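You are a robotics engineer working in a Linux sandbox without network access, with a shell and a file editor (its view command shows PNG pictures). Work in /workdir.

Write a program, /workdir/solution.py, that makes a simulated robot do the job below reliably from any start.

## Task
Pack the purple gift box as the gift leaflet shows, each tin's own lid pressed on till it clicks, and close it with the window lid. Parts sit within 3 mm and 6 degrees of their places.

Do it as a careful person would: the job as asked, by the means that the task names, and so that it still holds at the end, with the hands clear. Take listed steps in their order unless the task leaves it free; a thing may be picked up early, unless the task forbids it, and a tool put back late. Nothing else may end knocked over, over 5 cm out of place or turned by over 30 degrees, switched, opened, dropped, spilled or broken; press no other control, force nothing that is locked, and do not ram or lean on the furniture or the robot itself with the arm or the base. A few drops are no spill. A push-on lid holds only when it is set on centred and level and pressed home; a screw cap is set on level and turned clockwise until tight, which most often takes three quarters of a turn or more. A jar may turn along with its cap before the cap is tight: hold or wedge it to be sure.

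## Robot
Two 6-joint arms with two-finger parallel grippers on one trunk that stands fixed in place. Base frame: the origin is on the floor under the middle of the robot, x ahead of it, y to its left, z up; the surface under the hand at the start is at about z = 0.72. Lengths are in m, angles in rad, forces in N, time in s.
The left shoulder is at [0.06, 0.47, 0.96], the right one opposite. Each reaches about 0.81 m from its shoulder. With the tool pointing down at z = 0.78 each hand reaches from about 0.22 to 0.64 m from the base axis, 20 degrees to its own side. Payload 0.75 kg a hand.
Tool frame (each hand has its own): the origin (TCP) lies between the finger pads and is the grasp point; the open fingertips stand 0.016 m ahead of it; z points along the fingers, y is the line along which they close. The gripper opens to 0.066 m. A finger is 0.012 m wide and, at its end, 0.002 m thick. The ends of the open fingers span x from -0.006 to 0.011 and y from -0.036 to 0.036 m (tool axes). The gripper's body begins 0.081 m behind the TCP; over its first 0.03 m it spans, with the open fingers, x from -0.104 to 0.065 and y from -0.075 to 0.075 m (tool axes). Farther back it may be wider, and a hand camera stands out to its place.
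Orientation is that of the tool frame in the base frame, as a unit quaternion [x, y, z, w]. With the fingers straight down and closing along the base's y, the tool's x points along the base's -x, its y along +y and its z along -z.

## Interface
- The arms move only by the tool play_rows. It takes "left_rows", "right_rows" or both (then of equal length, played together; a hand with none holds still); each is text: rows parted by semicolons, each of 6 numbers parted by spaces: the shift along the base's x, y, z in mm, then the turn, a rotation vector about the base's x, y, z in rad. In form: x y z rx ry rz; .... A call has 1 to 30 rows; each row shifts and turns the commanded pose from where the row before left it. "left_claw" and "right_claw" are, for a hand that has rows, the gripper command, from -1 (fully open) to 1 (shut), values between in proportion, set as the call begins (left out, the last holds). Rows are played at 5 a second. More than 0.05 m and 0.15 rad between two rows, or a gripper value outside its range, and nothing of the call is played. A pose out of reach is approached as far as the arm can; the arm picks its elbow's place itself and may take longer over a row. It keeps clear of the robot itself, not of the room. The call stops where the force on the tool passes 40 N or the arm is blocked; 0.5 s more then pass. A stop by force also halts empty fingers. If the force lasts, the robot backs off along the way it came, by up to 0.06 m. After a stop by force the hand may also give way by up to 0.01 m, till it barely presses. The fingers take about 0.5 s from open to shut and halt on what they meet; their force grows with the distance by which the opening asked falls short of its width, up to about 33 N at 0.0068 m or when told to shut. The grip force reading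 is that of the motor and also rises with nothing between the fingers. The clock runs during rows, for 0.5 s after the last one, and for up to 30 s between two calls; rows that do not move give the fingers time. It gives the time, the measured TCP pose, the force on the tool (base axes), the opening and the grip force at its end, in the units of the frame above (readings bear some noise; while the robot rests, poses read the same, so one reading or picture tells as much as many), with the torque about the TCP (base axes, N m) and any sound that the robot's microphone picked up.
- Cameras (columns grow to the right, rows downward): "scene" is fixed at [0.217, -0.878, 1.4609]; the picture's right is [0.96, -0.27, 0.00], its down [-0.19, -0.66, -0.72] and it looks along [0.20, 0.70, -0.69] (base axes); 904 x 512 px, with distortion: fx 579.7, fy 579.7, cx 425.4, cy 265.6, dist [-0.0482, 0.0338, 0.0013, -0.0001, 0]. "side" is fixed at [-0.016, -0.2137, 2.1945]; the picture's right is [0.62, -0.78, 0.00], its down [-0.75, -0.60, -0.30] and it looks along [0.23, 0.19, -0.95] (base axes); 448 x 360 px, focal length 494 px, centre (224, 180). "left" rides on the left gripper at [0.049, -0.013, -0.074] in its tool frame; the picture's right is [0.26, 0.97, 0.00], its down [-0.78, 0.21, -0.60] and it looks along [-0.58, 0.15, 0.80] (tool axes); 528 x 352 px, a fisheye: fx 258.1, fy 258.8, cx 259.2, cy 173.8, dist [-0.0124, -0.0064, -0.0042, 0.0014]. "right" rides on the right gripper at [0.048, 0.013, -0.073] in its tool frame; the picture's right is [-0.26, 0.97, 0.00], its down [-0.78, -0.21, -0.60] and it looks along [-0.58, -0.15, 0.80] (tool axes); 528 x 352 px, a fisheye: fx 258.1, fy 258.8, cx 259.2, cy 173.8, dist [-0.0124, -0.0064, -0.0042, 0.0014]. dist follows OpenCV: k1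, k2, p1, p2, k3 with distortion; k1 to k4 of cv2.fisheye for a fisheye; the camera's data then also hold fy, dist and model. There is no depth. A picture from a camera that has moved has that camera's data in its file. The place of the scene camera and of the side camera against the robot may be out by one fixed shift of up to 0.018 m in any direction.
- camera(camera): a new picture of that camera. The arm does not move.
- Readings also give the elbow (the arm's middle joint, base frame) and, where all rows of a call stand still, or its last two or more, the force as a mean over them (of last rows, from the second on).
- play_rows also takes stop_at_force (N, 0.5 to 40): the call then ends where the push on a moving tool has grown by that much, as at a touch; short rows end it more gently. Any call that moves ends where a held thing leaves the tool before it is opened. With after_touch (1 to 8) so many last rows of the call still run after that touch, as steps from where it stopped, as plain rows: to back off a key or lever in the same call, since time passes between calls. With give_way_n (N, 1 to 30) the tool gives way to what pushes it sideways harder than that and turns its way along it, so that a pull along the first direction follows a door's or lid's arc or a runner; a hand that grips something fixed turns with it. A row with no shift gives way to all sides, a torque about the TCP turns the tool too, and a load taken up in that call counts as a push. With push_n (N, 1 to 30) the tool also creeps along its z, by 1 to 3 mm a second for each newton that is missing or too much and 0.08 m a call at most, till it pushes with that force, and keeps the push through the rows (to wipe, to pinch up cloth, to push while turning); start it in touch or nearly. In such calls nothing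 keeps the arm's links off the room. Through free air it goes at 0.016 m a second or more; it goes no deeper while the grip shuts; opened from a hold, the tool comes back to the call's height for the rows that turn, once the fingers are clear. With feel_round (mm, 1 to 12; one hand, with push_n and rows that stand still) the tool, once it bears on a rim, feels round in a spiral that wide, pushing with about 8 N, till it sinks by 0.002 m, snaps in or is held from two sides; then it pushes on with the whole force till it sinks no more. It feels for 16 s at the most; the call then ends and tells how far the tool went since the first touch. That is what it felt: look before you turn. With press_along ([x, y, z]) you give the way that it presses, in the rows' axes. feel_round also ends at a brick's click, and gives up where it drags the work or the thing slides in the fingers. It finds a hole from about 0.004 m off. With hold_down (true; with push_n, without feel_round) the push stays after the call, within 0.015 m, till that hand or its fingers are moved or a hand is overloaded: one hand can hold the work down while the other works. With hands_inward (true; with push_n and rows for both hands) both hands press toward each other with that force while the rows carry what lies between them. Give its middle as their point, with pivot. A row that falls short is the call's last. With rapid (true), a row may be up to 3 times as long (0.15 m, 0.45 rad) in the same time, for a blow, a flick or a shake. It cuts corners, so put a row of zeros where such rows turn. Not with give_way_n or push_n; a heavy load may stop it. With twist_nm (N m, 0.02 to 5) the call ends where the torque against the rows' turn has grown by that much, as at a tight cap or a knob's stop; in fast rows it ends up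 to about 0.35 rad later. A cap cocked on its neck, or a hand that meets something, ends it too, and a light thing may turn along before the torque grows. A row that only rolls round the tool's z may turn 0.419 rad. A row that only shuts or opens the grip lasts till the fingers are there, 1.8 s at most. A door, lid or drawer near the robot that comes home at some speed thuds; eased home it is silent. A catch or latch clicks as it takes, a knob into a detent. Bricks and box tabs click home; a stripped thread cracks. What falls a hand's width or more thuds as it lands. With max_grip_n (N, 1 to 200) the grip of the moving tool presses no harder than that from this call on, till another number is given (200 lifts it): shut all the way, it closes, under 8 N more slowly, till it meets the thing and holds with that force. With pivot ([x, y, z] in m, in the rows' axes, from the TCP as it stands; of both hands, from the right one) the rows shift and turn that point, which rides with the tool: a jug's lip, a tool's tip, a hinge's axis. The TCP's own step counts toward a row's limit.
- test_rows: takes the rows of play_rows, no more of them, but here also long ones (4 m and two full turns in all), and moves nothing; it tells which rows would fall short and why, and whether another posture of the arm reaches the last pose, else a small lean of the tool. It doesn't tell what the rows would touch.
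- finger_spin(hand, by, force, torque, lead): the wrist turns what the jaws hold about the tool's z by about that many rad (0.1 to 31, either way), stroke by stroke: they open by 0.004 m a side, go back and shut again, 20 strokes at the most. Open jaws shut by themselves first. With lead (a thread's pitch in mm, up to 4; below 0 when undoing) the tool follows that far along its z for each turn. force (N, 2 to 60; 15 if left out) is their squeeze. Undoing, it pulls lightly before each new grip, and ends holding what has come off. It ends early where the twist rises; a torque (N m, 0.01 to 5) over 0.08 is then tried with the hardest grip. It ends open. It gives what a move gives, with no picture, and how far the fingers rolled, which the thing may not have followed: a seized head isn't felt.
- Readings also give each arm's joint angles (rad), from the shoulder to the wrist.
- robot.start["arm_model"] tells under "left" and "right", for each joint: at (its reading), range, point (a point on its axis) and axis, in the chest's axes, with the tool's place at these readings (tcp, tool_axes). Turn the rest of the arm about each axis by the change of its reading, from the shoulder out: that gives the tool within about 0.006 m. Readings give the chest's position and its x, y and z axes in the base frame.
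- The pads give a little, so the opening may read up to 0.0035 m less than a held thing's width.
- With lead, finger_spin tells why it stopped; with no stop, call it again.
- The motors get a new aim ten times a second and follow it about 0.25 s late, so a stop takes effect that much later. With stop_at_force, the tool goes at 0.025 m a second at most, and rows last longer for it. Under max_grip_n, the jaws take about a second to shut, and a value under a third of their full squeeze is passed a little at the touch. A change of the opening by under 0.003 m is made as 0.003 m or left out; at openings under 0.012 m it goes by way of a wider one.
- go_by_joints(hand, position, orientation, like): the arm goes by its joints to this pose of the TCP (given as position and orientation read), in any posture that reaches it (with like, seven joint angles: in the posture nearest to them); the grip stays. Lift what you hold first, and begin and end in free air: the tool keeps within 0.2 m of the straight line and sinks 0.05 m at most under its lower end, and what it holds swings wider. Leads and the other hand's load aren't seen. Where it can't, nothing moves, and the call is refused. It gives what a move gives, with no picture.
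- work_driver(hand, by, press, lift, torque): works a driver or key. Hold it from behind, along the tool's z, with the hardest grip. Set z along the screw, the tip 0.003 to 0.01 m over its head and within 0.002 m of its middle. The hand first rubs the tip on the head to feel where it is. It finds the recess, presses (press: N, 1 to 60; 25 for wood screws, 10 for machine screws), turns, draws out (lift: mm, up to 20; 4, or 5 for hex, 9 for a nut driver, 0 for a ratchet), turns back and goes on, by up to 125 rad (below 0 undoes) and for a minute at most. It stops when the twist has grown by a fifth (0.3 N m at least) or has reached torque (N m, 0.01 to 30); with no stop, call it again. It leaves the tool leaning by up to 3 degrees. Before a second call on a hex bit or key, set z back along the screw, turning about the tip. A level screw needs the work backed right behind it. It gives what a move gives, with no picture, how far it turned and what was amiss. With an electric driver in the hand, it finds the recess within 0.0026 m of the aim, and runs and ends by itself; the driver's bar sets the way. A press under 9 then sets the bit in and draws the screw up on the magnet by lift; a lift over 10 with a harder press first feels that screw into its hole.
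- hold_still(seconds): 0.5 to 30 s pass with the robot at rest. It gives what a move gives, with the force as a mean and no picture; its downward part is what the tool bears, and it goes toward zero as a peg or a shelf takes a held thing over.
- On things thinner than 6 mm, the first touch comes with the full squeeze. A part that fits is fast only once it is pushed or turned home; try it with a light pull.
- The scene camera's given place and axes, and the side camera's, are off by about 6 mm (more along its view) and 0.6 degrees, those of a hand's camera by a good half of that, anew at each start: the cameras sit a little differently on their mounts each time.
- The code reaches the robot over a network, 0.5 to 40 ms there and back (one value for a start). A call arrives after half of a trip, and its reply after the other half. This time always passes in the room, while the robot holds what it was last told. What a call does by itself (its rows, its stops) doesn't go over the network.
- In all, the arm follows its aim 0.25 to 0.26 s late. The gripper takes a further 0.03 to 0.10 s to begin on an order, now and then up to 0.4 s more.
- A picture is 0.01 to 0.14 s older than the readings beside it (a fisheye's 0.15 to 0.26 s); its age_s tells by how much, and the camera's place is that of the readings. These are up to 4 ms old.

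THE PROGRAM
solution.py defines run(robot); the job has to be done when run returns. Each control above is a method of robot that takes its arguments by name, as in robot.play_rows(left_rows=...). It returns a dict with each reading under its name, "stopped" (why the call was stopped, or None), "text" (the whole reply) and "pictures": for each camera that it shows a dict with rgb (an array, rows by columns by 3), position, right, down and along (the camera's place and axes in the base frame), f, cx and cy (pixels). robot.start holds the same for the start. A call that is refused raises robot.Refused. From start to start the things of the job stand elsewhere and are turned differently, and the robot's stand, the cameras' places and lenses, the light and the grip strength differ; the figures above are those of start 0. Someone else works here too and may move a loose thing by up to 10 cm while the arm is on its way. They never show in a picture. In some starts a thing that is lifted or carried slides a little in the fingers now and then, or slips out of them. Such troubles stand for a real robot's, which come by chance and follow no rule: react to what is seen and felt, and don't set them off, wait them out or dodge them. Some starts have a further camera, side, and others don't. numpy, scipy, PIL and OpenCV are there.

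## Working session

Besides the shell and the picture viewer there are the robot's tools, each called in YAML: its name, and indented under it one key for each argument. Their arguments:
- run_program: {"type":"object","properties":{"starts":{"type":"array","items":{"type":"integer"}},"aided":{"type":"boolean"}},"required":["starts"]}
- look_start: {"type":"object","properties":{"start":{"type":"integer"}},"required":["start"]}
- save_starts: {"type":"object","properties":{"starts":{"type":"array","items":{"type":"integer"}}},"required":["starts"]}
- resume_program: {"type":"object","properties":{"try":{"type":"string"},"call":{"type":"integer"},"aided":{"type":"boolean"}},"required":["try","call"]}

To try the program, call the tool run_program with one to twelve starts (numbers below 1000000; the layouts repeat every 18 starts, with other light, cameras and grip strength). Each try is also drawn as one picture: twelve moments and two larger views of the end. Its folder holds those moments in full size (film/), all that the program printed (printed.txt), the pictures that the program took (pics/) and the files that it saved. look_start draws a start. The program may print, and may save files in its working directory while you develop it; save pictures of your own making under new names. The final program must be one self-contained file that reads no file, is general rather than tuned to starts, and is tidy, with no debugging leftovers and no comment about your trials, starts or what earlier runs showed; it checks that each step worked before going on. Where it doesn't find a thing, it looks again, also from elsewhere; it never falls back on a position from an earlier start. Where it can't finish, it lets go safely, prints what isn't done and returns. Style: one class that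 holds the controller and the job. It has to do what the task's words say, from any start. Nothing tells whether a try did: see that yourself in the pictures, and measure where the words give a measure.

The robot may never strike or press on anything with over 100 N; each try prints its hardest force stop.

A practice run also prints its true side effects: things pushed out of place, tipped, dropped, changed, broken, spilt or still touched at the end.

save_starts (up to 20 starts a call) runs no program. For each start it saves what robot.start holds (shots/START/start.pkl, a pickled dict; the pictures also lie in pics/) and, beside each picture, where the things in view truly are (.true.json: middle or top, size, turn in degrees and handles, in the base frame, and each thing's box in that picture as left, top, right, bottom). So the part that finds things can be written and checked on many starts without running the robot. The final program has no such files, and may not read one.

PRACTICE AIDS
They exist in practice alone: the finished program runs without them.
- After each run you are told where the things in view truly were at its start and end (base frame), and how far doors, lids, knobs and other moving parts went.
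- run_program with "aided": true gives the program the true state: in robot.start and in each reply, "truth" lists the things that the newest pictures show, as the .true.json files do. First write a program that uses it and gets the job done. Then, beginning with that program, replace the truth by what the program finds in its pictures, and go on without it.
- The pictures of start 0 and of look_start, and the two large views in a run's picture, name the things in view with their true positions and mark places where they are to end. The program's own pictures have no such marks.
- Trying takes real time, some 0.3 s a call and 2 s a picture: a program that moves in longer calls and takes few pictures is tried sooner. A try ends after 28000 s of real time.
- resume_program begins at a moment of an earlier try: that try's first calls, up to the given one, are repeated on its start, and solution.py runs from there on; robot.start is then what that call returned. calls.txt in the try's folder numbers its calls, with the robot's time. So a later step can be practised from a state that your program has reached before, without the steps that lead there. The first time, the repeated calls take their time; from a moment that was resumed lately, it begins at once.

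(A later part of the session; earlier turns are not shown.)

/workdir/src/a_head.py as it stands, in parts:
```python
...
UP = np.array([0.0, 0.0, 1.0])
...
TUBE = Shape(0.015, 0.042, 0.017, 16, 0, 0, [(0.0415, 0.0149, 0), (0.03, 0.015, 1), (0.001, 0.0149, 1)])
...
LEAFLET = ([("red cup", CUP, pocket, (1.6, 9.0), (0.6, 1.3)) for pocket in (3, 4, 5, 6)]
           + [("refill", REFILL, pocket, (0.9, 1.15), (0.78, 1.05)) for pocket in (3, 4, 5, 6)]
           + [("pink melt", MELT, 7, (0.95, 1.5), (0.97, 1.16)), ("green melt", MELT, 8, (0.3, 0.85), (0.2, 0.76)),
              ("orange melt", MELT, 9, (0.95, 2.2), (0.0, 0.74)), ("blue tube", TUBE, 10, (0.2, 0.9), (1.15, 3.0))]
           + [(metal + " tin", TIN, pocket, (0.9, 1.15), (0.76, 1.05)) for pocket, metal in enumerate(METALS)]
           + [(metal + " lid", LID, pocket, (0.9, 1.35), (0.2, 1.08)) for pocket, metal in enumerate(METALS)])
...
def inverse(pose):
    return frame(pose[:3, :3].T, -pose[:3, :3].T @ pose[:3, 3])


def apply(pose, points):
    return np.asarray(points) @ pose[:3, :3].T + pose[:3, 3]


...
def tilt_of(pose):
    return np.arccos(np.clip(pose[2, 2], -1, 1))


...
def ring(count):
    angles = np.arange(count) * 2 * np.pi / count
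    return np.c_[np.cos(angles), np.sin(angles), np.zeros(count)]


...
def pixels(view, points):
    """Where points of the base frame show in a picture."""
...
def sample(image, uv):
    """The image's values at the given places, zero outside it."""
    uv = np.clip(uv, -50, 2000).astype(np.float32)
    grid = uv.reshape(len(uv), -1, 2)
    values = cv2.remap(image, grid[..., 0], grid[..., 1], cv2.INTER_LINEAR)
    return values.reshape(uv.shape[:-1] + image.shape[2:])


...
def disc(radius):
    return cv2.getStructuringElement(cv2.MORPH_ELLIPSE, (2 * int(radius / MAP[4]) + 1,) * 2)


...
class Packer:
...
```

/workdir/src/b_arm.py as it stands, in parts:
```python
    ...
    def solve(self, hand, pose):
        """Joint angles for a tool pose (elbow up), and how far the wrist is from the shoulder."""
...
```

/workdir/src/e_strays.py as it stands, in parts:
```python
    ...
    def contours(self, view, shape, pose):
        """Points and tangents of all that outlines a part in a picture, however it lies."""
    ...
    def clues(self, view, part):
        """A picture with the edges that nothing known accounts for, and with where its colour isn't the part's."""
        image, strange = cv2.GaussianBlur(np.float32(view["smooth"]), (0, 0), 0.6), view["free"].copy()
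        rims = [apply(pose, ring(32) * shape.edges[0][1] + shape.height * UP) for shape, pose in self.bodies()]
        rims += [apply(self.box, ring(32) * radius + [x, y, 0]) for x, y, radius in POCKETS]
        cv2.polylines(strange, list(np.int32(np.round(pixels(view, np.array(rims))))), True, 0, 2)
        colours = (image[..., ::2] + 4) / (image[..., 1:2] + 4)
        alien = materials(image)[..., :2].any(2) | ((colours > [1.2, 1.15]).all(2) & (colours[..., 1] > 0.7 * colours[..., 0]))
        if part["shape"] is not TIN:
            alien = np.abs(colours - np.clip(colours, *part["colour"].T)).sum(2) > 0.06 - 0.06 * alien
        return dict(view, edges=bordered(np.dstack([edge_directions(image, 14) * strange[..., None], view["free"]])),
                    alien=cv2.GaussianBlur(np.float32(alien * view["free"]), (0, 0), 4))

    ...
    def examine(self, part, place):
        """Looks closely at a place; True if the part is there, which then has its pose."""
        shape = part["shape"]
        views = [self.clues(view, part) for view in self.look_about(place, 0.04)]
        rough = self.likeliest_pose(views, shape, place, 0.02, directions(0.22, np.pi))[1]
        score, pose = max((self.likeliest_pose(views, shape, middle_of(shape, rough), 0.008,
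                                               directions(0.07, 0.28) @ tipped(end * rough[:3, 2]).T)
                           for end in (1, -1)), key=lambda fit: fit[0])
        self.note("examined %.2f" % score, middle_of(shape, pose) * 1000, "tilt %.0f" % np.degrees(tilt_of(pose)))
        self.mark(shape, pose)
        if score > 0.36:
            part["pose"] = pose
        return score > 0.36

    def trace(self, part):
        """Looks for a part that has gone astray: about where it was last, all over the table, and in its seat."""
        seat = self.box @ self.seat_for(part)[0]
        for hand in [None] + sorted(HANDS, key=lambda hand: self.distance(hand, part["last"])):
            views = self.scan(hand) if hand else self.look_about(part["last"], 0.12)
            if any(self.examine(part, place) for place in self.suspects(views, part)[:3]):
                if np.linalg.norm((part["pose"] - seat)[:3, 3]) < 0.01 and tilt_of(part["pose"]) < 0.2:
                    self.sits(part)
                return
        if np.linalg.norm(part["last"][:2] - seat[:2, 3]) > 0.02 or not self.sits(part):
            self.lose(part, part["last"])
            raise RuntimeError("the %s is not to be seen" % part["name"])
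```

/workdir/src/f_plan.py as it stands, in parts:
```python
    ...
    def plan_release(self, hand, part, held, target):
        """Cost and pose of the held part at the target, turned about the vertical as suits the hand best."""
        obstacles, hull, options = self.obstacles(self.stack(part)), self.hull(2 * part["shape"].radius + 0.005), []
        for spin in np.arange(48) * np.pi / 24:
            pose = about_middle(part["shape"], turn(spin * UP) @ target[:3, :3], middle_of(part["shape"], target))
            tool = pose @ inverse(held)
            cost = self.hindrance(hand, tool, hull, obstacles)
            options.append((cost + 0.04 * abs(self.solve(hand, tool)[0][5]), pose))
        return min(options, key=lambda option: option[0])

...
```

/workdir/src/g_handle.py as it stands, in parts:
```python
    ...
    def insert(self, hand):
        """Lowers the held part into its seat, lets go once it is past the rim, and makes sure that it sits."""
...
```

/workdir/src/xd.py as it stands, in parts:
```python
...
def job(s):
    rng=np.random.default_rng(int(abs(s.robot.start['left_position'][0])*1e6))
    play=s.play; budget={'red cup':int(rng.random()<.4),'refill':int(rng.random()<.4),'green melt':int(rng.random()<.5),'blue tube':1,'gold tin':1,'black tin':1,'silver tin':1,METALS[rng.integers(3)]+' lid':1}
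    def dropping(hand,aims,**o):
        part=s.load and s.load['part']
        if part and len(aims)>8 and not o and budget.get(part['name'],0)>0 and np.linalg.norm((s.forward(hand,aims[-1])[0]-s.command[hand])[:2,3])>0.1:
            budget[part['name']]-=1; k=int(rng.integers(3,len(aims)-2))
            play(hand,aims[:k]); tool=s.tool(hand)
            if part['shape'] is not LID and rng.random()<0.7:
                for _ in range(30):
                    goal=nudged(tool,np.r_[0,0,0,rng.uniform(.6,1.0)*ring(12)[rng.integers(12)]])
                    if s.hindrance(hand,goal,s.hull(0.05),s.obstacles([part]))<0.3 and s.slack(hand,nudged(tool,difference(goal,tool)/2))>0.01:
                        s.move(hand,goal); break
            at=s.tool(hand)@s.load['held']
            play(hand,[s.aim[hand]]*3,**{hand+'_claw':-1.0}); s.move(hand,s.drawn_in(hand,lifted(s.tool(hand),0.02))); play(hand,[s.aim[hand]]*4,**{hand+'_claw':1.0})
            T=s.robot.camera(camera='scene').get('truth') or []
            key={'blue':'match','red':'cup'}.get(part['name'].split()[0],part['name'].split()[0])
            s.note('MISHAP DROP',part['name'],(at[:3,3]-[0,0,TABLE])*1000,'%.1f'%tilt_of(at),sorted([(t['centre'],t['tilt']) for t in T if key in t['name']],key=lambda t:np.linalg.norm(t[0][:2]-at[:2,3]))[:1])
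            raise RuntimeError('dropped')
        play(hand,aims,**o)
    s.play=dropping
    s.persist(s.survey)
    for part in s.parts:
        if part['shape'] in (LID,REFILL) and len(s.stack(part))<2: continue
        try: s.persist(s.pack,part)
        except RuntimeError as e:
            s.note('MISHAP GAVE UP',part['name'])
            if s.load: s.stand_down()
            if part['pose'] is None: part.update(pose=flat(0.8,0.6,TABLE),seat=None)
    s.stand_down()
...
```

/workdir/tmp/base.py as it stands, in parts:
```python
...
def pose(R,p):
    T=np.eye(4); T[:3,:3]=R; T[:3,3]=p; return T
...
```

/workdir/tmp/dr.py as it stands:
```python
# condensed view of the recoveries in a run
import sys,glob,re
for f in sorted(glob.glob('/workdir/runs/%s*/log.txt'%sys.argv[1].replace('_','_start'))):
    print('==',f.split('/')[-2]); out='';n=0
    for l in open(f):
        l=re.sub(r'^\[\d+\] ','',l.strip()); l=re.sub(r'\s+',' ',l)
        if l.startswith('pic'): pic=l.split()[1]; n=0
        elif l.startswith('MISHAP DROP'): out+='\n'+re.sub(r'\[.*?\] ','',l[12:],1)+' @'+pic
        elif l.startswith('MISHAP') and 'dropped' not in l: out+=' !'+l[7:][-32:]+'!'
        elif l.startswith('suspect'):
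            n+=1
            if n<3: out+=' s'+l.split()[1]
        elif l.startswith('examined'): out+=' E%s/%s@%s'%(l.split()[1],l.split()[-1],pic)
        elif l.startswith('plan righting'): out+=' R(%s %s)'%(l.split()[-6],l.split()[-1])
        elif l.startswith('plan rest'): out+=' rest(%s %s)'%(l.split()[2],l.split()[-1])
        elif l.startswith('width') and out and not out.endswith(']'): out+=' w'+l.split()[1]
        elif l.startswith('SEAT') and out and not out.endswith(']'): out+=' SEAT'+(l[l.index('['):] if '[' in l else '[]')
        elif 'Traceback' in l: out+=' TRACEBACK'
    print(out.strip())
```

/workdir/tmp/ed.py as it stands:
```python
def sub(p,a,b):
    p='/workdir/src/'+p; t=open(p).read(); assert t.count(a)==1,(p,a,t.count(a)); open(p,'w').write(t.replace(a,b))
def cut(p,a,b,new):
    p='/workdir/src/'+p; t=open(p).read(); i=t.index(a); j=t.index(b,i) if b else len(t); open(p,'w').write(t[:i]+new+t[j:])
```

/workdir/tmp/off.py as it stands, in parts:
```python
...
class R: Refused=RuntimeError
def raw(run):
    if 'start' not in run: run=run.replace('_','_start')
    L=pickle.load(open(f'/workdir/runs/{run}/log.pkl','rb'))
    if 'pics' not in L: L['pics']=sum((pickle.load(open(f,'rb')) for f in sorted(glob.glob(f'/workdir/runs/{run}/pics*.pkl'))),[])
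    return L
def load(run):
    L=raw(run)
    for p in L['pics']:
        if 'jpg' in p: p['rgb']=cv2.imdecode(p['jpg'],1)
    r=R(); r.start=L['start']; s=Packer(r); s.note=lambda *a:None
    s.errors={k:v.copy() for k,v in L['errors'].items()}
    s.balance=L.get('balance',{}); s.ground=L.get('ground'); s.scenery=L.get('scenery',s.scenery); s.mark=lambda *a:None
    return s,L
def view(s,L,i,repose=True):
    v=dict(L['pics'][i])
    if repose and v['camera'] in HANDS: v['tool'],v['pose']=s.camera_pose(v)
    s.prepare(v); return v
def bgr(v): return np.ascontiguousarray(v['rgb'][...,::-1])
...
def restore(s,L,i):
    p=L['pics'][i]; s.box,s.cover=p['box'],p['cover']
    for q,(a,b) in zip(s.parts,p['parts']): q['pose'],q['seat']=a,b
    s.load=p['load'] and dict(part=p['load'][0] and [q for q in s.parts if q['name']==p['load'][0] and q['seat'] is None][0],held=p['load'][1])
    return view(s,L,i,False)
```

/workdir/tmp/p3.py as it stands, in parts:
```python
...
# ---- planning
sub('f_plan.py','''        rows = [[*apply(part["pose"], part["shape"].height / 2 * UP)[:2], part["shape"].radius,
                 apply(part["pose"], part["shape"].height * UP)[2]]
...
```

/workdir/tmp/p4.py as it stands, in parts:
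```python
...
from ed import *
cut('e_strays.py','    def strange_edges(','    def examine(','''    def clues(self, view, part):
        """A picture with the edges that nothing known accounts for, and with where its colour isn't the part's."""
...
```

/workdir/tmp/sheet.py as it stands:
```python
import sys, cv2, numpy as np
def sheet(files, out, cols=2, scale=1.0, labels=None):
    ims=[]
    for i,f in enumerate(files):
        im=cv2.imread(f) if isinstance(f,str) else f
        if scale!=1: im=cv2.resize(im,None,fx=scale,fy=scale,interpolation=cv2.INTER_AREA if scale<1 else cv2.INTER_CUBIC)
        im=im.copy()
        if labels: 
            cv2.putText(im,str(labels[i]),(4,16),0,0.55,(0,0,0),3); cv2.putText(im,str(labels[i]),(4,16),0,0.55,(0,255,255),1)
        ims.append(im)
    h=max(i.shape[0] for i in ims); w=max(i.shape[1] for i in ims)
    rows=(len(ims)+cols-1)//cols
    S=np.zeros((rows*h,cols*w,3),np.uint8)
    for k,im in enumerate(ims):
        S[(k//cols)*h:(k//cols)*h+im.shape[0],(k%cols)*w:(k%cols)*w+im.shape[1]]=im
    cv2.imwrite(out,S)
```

```bash
cd /workdir/tmp && sed -i "s/l\[12:\],1)/l[12:],count=1)/" dr.py && cat > q7.py <<'EOF'
# collects all close examinations and wide looks of the drop runs
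from off import *
import os,re
cases=pickle.load(open('/workdir/tmp/exam.pkl','rb')) if os.path.exists('/workdir/tmp/exam.pkl') else []
os.makedirs('/workdir/tmp/exam',exist_ok=True)
for d in sorted(glob.glob('/workdir/runs/%s_start*/log.pkl'%sys.argv[1])):
    run=d.split('/')[-2]; L=raw(run); P=L['pics']; names=[x[0] for x in LEAFLET]; seen=set(); prev=''
    for l in open(d.replace('log.pkl','log.txt')):
        w=l.split()
        if len(w)<2: continue
        if w[1]=='pic': i=int(w[2])
        kind='close' if w[1]=='examined' else 'wide' if w[1]=='suspect' and prev!='suspect' and 'look_about' in P[i]['tag'] else None
        prev=w[1]
        if not kind: continue
        j=i
        while P[j-1]['tag']==P[i]['tag']: j-=1
        k=[j for j,(a,b) in enumerate(P[i]['parts']) if a is None][0]; name=names[k]
        place=np.array(re.findall(r'\[(.*?)\]',l)[1].split(),float)/1000
        key={'red':'cup','blue':'match'}.get(name.split()[0],name.split()[0])
        T=sorted([t for q in P[j:i+1] for t in (q['truth'] or []) if key in t['name'] and 'lid' not in name],key=lambda t:np.linalg.norm(t['centre']-place))[:1]
        sig=(kind,name,tuple(np.round(place/0.03)))
        if sig in seen: continue
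        seen.add(sig); f='/workdir/tmp/exam/%s_%d.pkl'%(run,i)
        pickle.dump(dict(pics=P[j:i+1],**{a:b for a,b in L.items() if a in('errors','balance','ground','scenery','start')}),open(f,'wb'))
        cases.append(dict(f=f,id='%s@%d'%(run[-3:],i),kind=kind,k=k,name=name,place=place,truth=T[0] if T else None))
pickle.dump(cases,open('/workdir/tmp/exam.pkl','wb')); print(len(cases))
EOF
python3 q7.py 026; cat > exam.py <<'EOF'
from off import *
CASES={c['id']:c for c in pickle.load(open('/workdir/tmp/exam.pkl','rb'))}
def case(n):
    c=CASES[n]; L=pickle.load(open(c['f'],'rb'))
    for p in L['pics']: p['rgb']=cv2.imdecode(p['jpg'],1)
    r=R(); r.start=L['start']; s=Packer(r); s.note=s.mark=lambda *a:None
    s.errors=L['errors']; s.balance=L['balance']; s.ground=L['ground']; s.scenery=L['scenery']
    restore(s,L,0); V=[view(s,L,k,False) for k in range(len(L['pics']))]
    s.look_about=lambda *a:V
    return s,V,s.parts[c['k']],c
EOF
cat > q8.py <<'EOF'
from exam import *
rows=[]
for n in sys.argv[1:]:
    s,V,part,c=case(n); row=[]; M=[]; s.mark=lambda sh,p:M.append(p); s.note=lambda *a:print(n,*a); s.examine(part,c['place'])
    for v in (V+V)[:4]:
        u=pixels(v,c['place']); im=cv2.getRectSubPix(bgr(v),(120,120),tuple(map(float,u))); im=cv2.resize(im,None,fx=1.5,fy=1.5,interpolation=cv2.INTER_CUBIC)
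        for p in (pixels(v,apply(M[-1],s.contours(v,part['shape'],M[-1])[0]))-u+60)*1.5-.5: cv2.circle(im,tuple(int(x) for x in p*16),10,(0,255,0),-1,cv2.LINE_AA,4)
        cv2.putText(im,str(n),(2,14),0,0.5,(0,0,255),1); row.append(im)
    rows.append(np.hstack(row))
if len(rows)%2: rows.append(0*rows[0])
cv2.imwrite('a.png',np.vstack([np.hstack(rows[i:i+2]) for i in range(0,len(rows),2)]))
EOF
python3 q8.py 135@142 137@95 138@286 139@247 139@298 139@352 135@403 137@306 140@252 140@107
```

```text
97
135@142 examined 0.27 [ 318.3  -220.    739.97] tilt 77
137@95 examined 0.65 [488. -30. 736.] tilt 15
138@286 examined 0.67 [496.67 -76.63 729.33] tilt 4
139@247 examined 0.62 [336.   38.7 748.7] tilt 11
139@298 examined 0.18 [429.   -33.63 750.63] tilt 79
139@352 examined 0.39 [378.     0.3  751.67] tilt 19
135@403 examined 0.43 [330.   -47.67 759.63] tilt 22
137@306 examined 0.63 [ 527.  -195.3  737.3] tilt 24
140@252 examined 0.71 [ 492.7 -242.   732. ] tilt 0
140@107 examined 0.71 [479.7  98.  733.7] tilt 11
```

View /workdir/tmp/a.png

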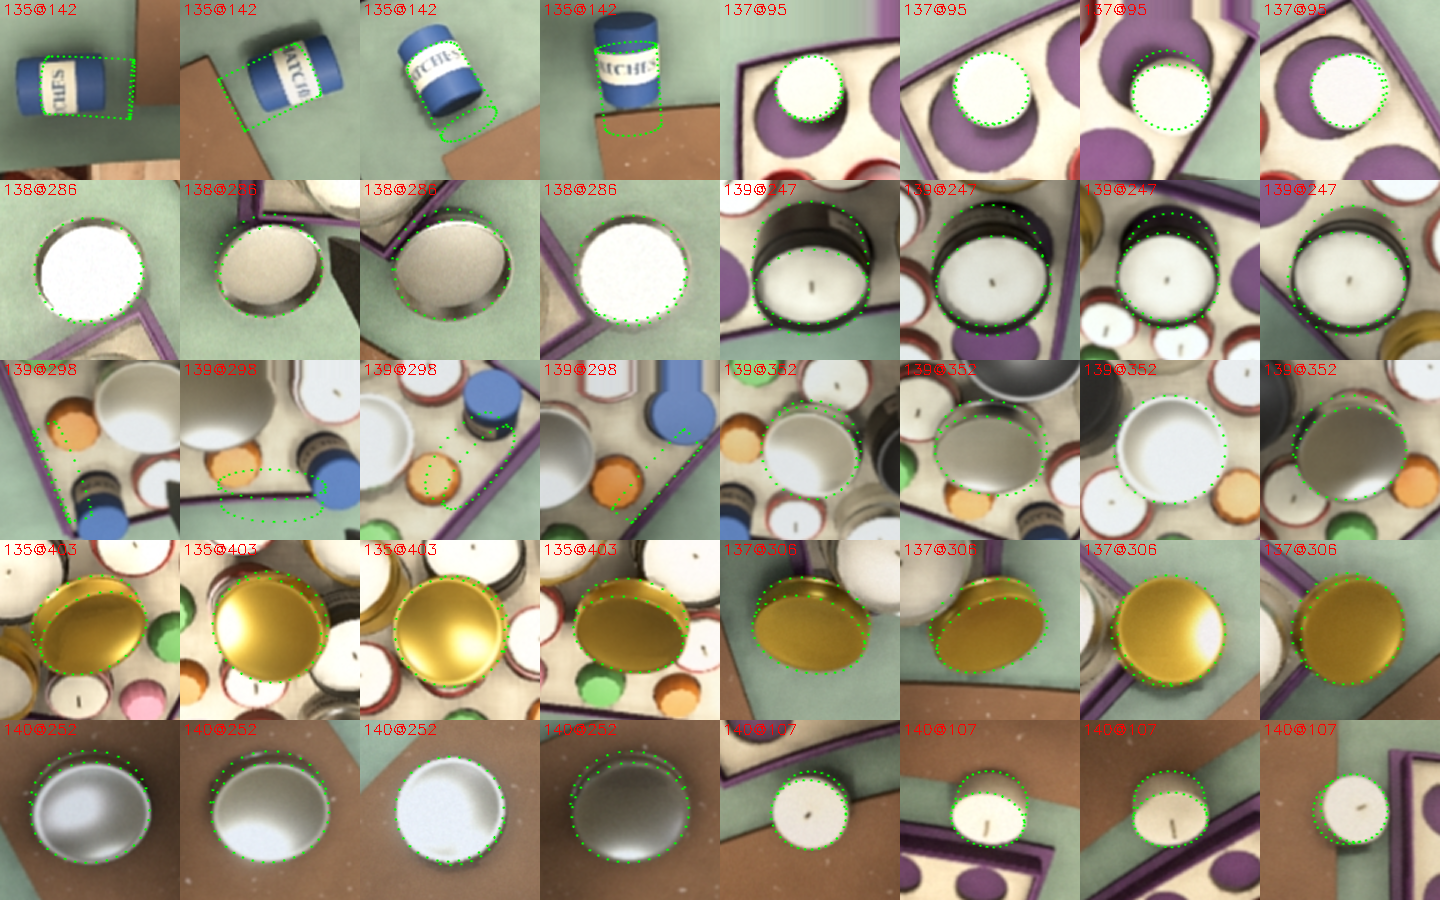

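```bash
cd /workdir && python3 - <<'EOF'
import sys; sys.path.insert(0,'/workdir/tmp')
from ed import *
sub('e_strays.py','''        return dict(view, edges=''','''        if part["shape"] is TUBE:
            alien = cv2.morphologyEx(np.uint8(alien), cv2.MORPH_OPEN, disc(0.036))
        return dict(view, edges=''')
sub('e_strays.py','< 0.01 and tilt_of(part["pose"]) < 0.2:','< 0.006 and tilt_of(part["pose"]) < 0.08:')
sub('f_plan.py','''            options.append((cost + 0.04 * abs(self.solve(hand, tool)[0][5]), pose))''','''            options.append((cost + 0.04 * abs(abs(self.solve(hand, tool)[0][5]) - roll), pose))''')
sub('f_plan.py','''        for spin in np.arange(48)''','''        roll = np.pi / 2 if tilt_of(target) > 1.2 else 0.0
        for spin in np.arange(48)''')
EOF
cd tmp; cat > q9.py <<'EOF'
from exam import *
rows=[]
for n,c in CASES.items():
    if c['kind']!='close' or c['name']!='blue tube' or np.linalg.norm(c['place']-c['truth']['centre'])>0.03: continue
    s,V,part,c=case(n); M=[]; s.mark=lambda sh,p:M.append(p); s.note=lambda *a:print(n,*a,c['truth']['tilt']); s.examine(part,c['place']); pose=M[-1]
    around=ring(188); grid=around[None]*0.015+np.linspace(0.042,0,85)[:,None,None]*UP; W=apply(pose,grid); N=around@pose[:3,:3].T
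    F=np.array([np.clip(N@((v['pose'][:3,3]-pose[:3,3])/np.linalg.norm(v['pose'][:3,3]-pose[:3,3])),0,1) for v in V]); T=np.array([sample(v['smooth'],pixels(v,W)) for v in V])
    w=(F**8)[:,None,:,None]; im=(T*w).sum(0)/np.maximum(w.sum(0),1e-6); im=cv2.resize(np.uint8(np.clip(im[...,::-1],0,255)),None,fx=2,fy=2)
    cv2.putText(im,n+' %d'%c['truth']['tilt'],(2,14),0,0.5,(0,0,255),1); rows.append(im)
while len(rows)%4: rows.append(0*rows[0])
cv2.imwrite('a.png',np.vstack([np.hstack(rows[i:i+4]) for i in range(0,len(rows),4)]))
EOF
python3 q9.py
```

```text
135@142 examined 0.59 [ 318.3  -206.33  735.63] tilt 86 90
135@176 examined 0.56 [ 318.3  -206.03  734.33] tilt 93 90
136@133 examined 0.70 [ 352.  -351.   746.3] tilt 0 0
137@201 examined 0.54 [ 402.7 -194.   761. ] tilt 0 0
138@155 examined 0.66 [ 389.  -321.   747.7] tilt 0 0
139@130 examined 0.64 [ 461.7 -112.   734.3] tilt 94 90
139@143 examined 0.51 [ 387.7 -175.7  740.7] tilt 90 90
139@156 examined 0.58 [ 452.  -100.7  733. ] tilt 94 90
140@156 examined 0.64 [ 432. -202.  746.] tilt 0 0
```

View /workdir/tmp/a.png

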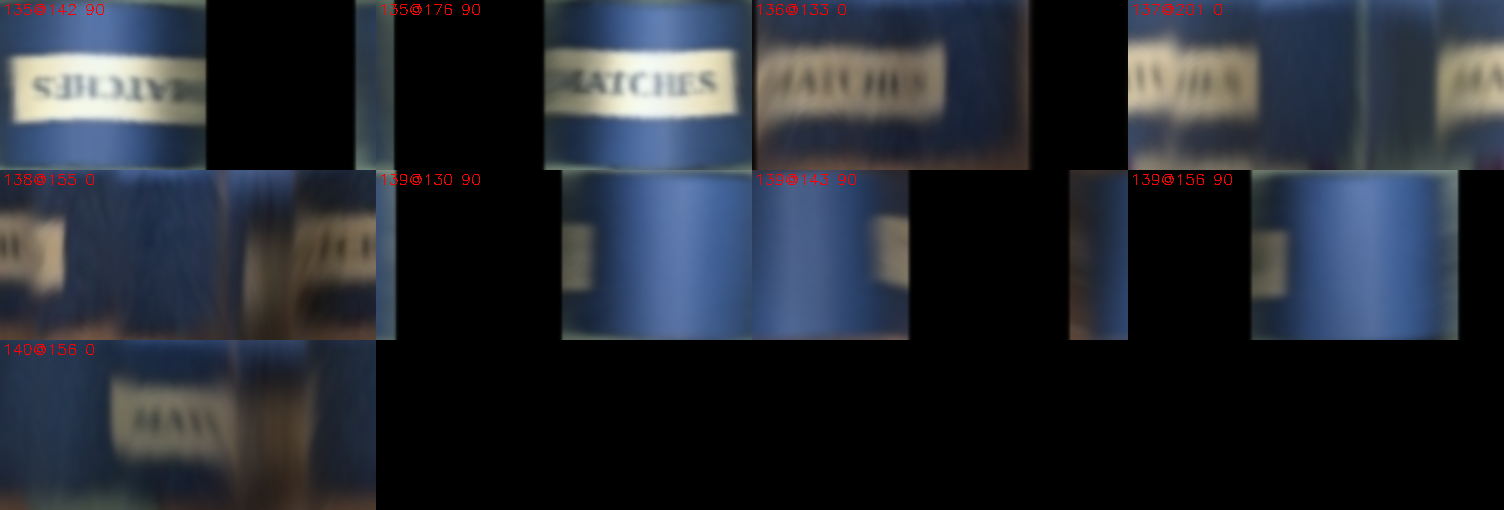

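```bash
cd /workdir/tmp; cat > q10.py <<'EOF'
from exam import *
def lettering(views,pose,font=cv2.FONT_HERSHEY_TRIPLEX):
    ink=cv2.putText(np.zeros((80,400),np.uint8),"MATCHES",(5,60),font,2,255,4)
    x,y,w,h=cv2.boundingRect(ink); ink=cv2.resize(ink[y:y+h,x:x+w],(86,13),interpolation=cv2.INTER_AREA)
    ink=np.float32(np.pad(ink,((8,8),(30,30)))); ink=cv2.GaussianBlur(ink,(0,0),5,sigmaY=2)-cv2.GaussianBlur(ink,(0,0),1.3,sigmaY=2)
    out=[]
    for v in views:
        eye=apply(inverse(pose),v['pose'][:3,3]); a=np.arctan2(eye[1],eye[0])+np.arange(-28,29)/30
        grid=np.c_[np.cos(a),np.sin(a),0*a]*0.015+(0.021-np.arange(-7,8)*0.0005)[:,None,None]*UP
        t=sample(v['smooth'],pixels(v,apply(pose,grid))); paper=cv2.erode(np.uint8(t[...,0]>0.8*t[...,2]),np.ones((1,9)))
        g=np.log(t[...,0]+10); g=(g-cv2.GaussianBlur(g*paper,(0,0),5,sigmaY=0.1)/(cv2.GaussianBlur(np.float32(paper),(0,0),5,sigmaY=0.1)+1e-3))*paper
        sc=[cv2.matchTemplate(k,g,cv2.TM_CCORR_NORMED).max() for k in (ink,ink[::-1,::-1].copy())]
        out.append('%.2f/%.2f(%.1f)'%(*sc,paper.mean()))
    return out
for n,c in CASES.items():
    if c['kind']!='close' or c['name']!='blue tube' or np.linalg.norm(c['place']-c['truth']['centre'])>0.03: continue
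    s,V,part,c=case(n); M=[]; s.mark=lambda sh,p:M.append(p); s.examine(part,c['place']); print(n,lettering(V,M[-1]))
s,L=load('026_139'); restore(s,L,205); V=[view(s,L,k,False) for k in range(205,209)]; print('upside down',lettering(V,L['pics'][208]['marks'][0][1]))
EOF
python3 q10.py
```

```text
135@142 ['0.34/0.48(1.0)', '0.74/0.69(1.0)', '0.48/0.76(1.0)', '0.55/0.67(1.0)']
135@176 ['0.59/0.50(0.9)', '0.70/0.72(1.0)', '0.70/0.46(1.0)', '0.61/0.44(1.0)']
136@133 ['0.37/0.46(0.3)', '0.60/0.50(1.0)', '0.24/0.39(0.1)', '0.64/0.70(1.0)']
137@201 ['0.78/0.73(1.0)', '0.39/0.41(0.1)', '0.40/0.56(0.2)', '0.53/0.37(0.8)']
138@155 ['0.74/0.49(1.0)', '0.00/0.00(0.0)', '0.42/0.36(0.6)', '0.35/0.47(0.3)']
139@130 ['0.00/0.00(0.0)', '0.00/0.00(0.0)', '0.00/0.00(0.0)', '0.00/0.00(0.0)']
139@143 ['0.00/0.00(0.0)', '0.00/0.00(0.0)', '0.00/0.00(0.0)', '0.28/0.23(0.0)']
139@156 ['0.00/0.00(0.0)', '0.20/0.22(0.0)', '0.00/0.00(0.0)', '0.00/0.00(0.0)']
140@156 ['0.00/0.00(0.0)', '0.61/0.70(1.0)', '0.43/0.29(1.0)', '0.24/0.29(0.2)']
upside down ['0.00/0.00(0.0)', '0.50/0.64(1.0)', '0.51/0.34(1.0)', '0.42/0.34(0.6)']
```

```bash
cd /workdir && ls && wc -l src/*.py && cat final.py
```

```text
__pycache__
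bak
build.sh
final.py
pics
runs
shots
solution.py
src
start0
tmp
   295 src/a_head.py
   276 src/b_arm.py
   314 src/c_box.py
   166 src/d_survey.py
   166 src/e_parts.py
   115 src/e_strays.py
   266 src/f_plan.py
   244 src/g_handle.py
   173 src/h_cover.py
   143 src/i_job.py
    29 src/x1.py
    36 src/x2.py
    37 src/x3.py
    32 src/x4.py
    65 src/x5.py
   117 src/x6.py
    19 src/x7.py
    18 src/x8.py
    13 src/x9.py
    32 src/xd.py
     1 src/xx.py
    46 src/z_dev.py
  2603 total
"""builds the tidy solution.py from src/[a-m]_*.py"""
import ast, glob, py_compile
parts = [open(f).read().rstrip("\n") + "\n" for f in sorted(glob.glob("/workdir/src/[a-m]_*.py"))]
text = "\n".join(parts)
lines = text.split("\n")
drop = set()
for node in ast.walk(ast.parse(text)):
    call = isinstance(node, ast.Expr) and isinstance(node.value, ast.Call) and node.value.func
    logs = call and isinstance(call, ast.Attribute) and call.attr in ("note", "mark")
    keeps = isinstance(node, ast.Assign) and getattr(node.targets[0], "attr", "") == "detail"
    if logs or keeps:
        drop |= set(range(node.lineno - 1, node.end_lineno))
text = "\n".join(l for i, l in enumerate(lines) if i not in drop) + "\n\ndef run(robot):\n    Packer(robot).work()\n"
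open("/workdir/solution.py", "w").write(text)
py_compile.compile("/workdir/solution.py", doraise=True)
print(len(text.split("\n")), "lines;", sum(len(l) > 120 for l in text.split("\n")), "over 120")
```

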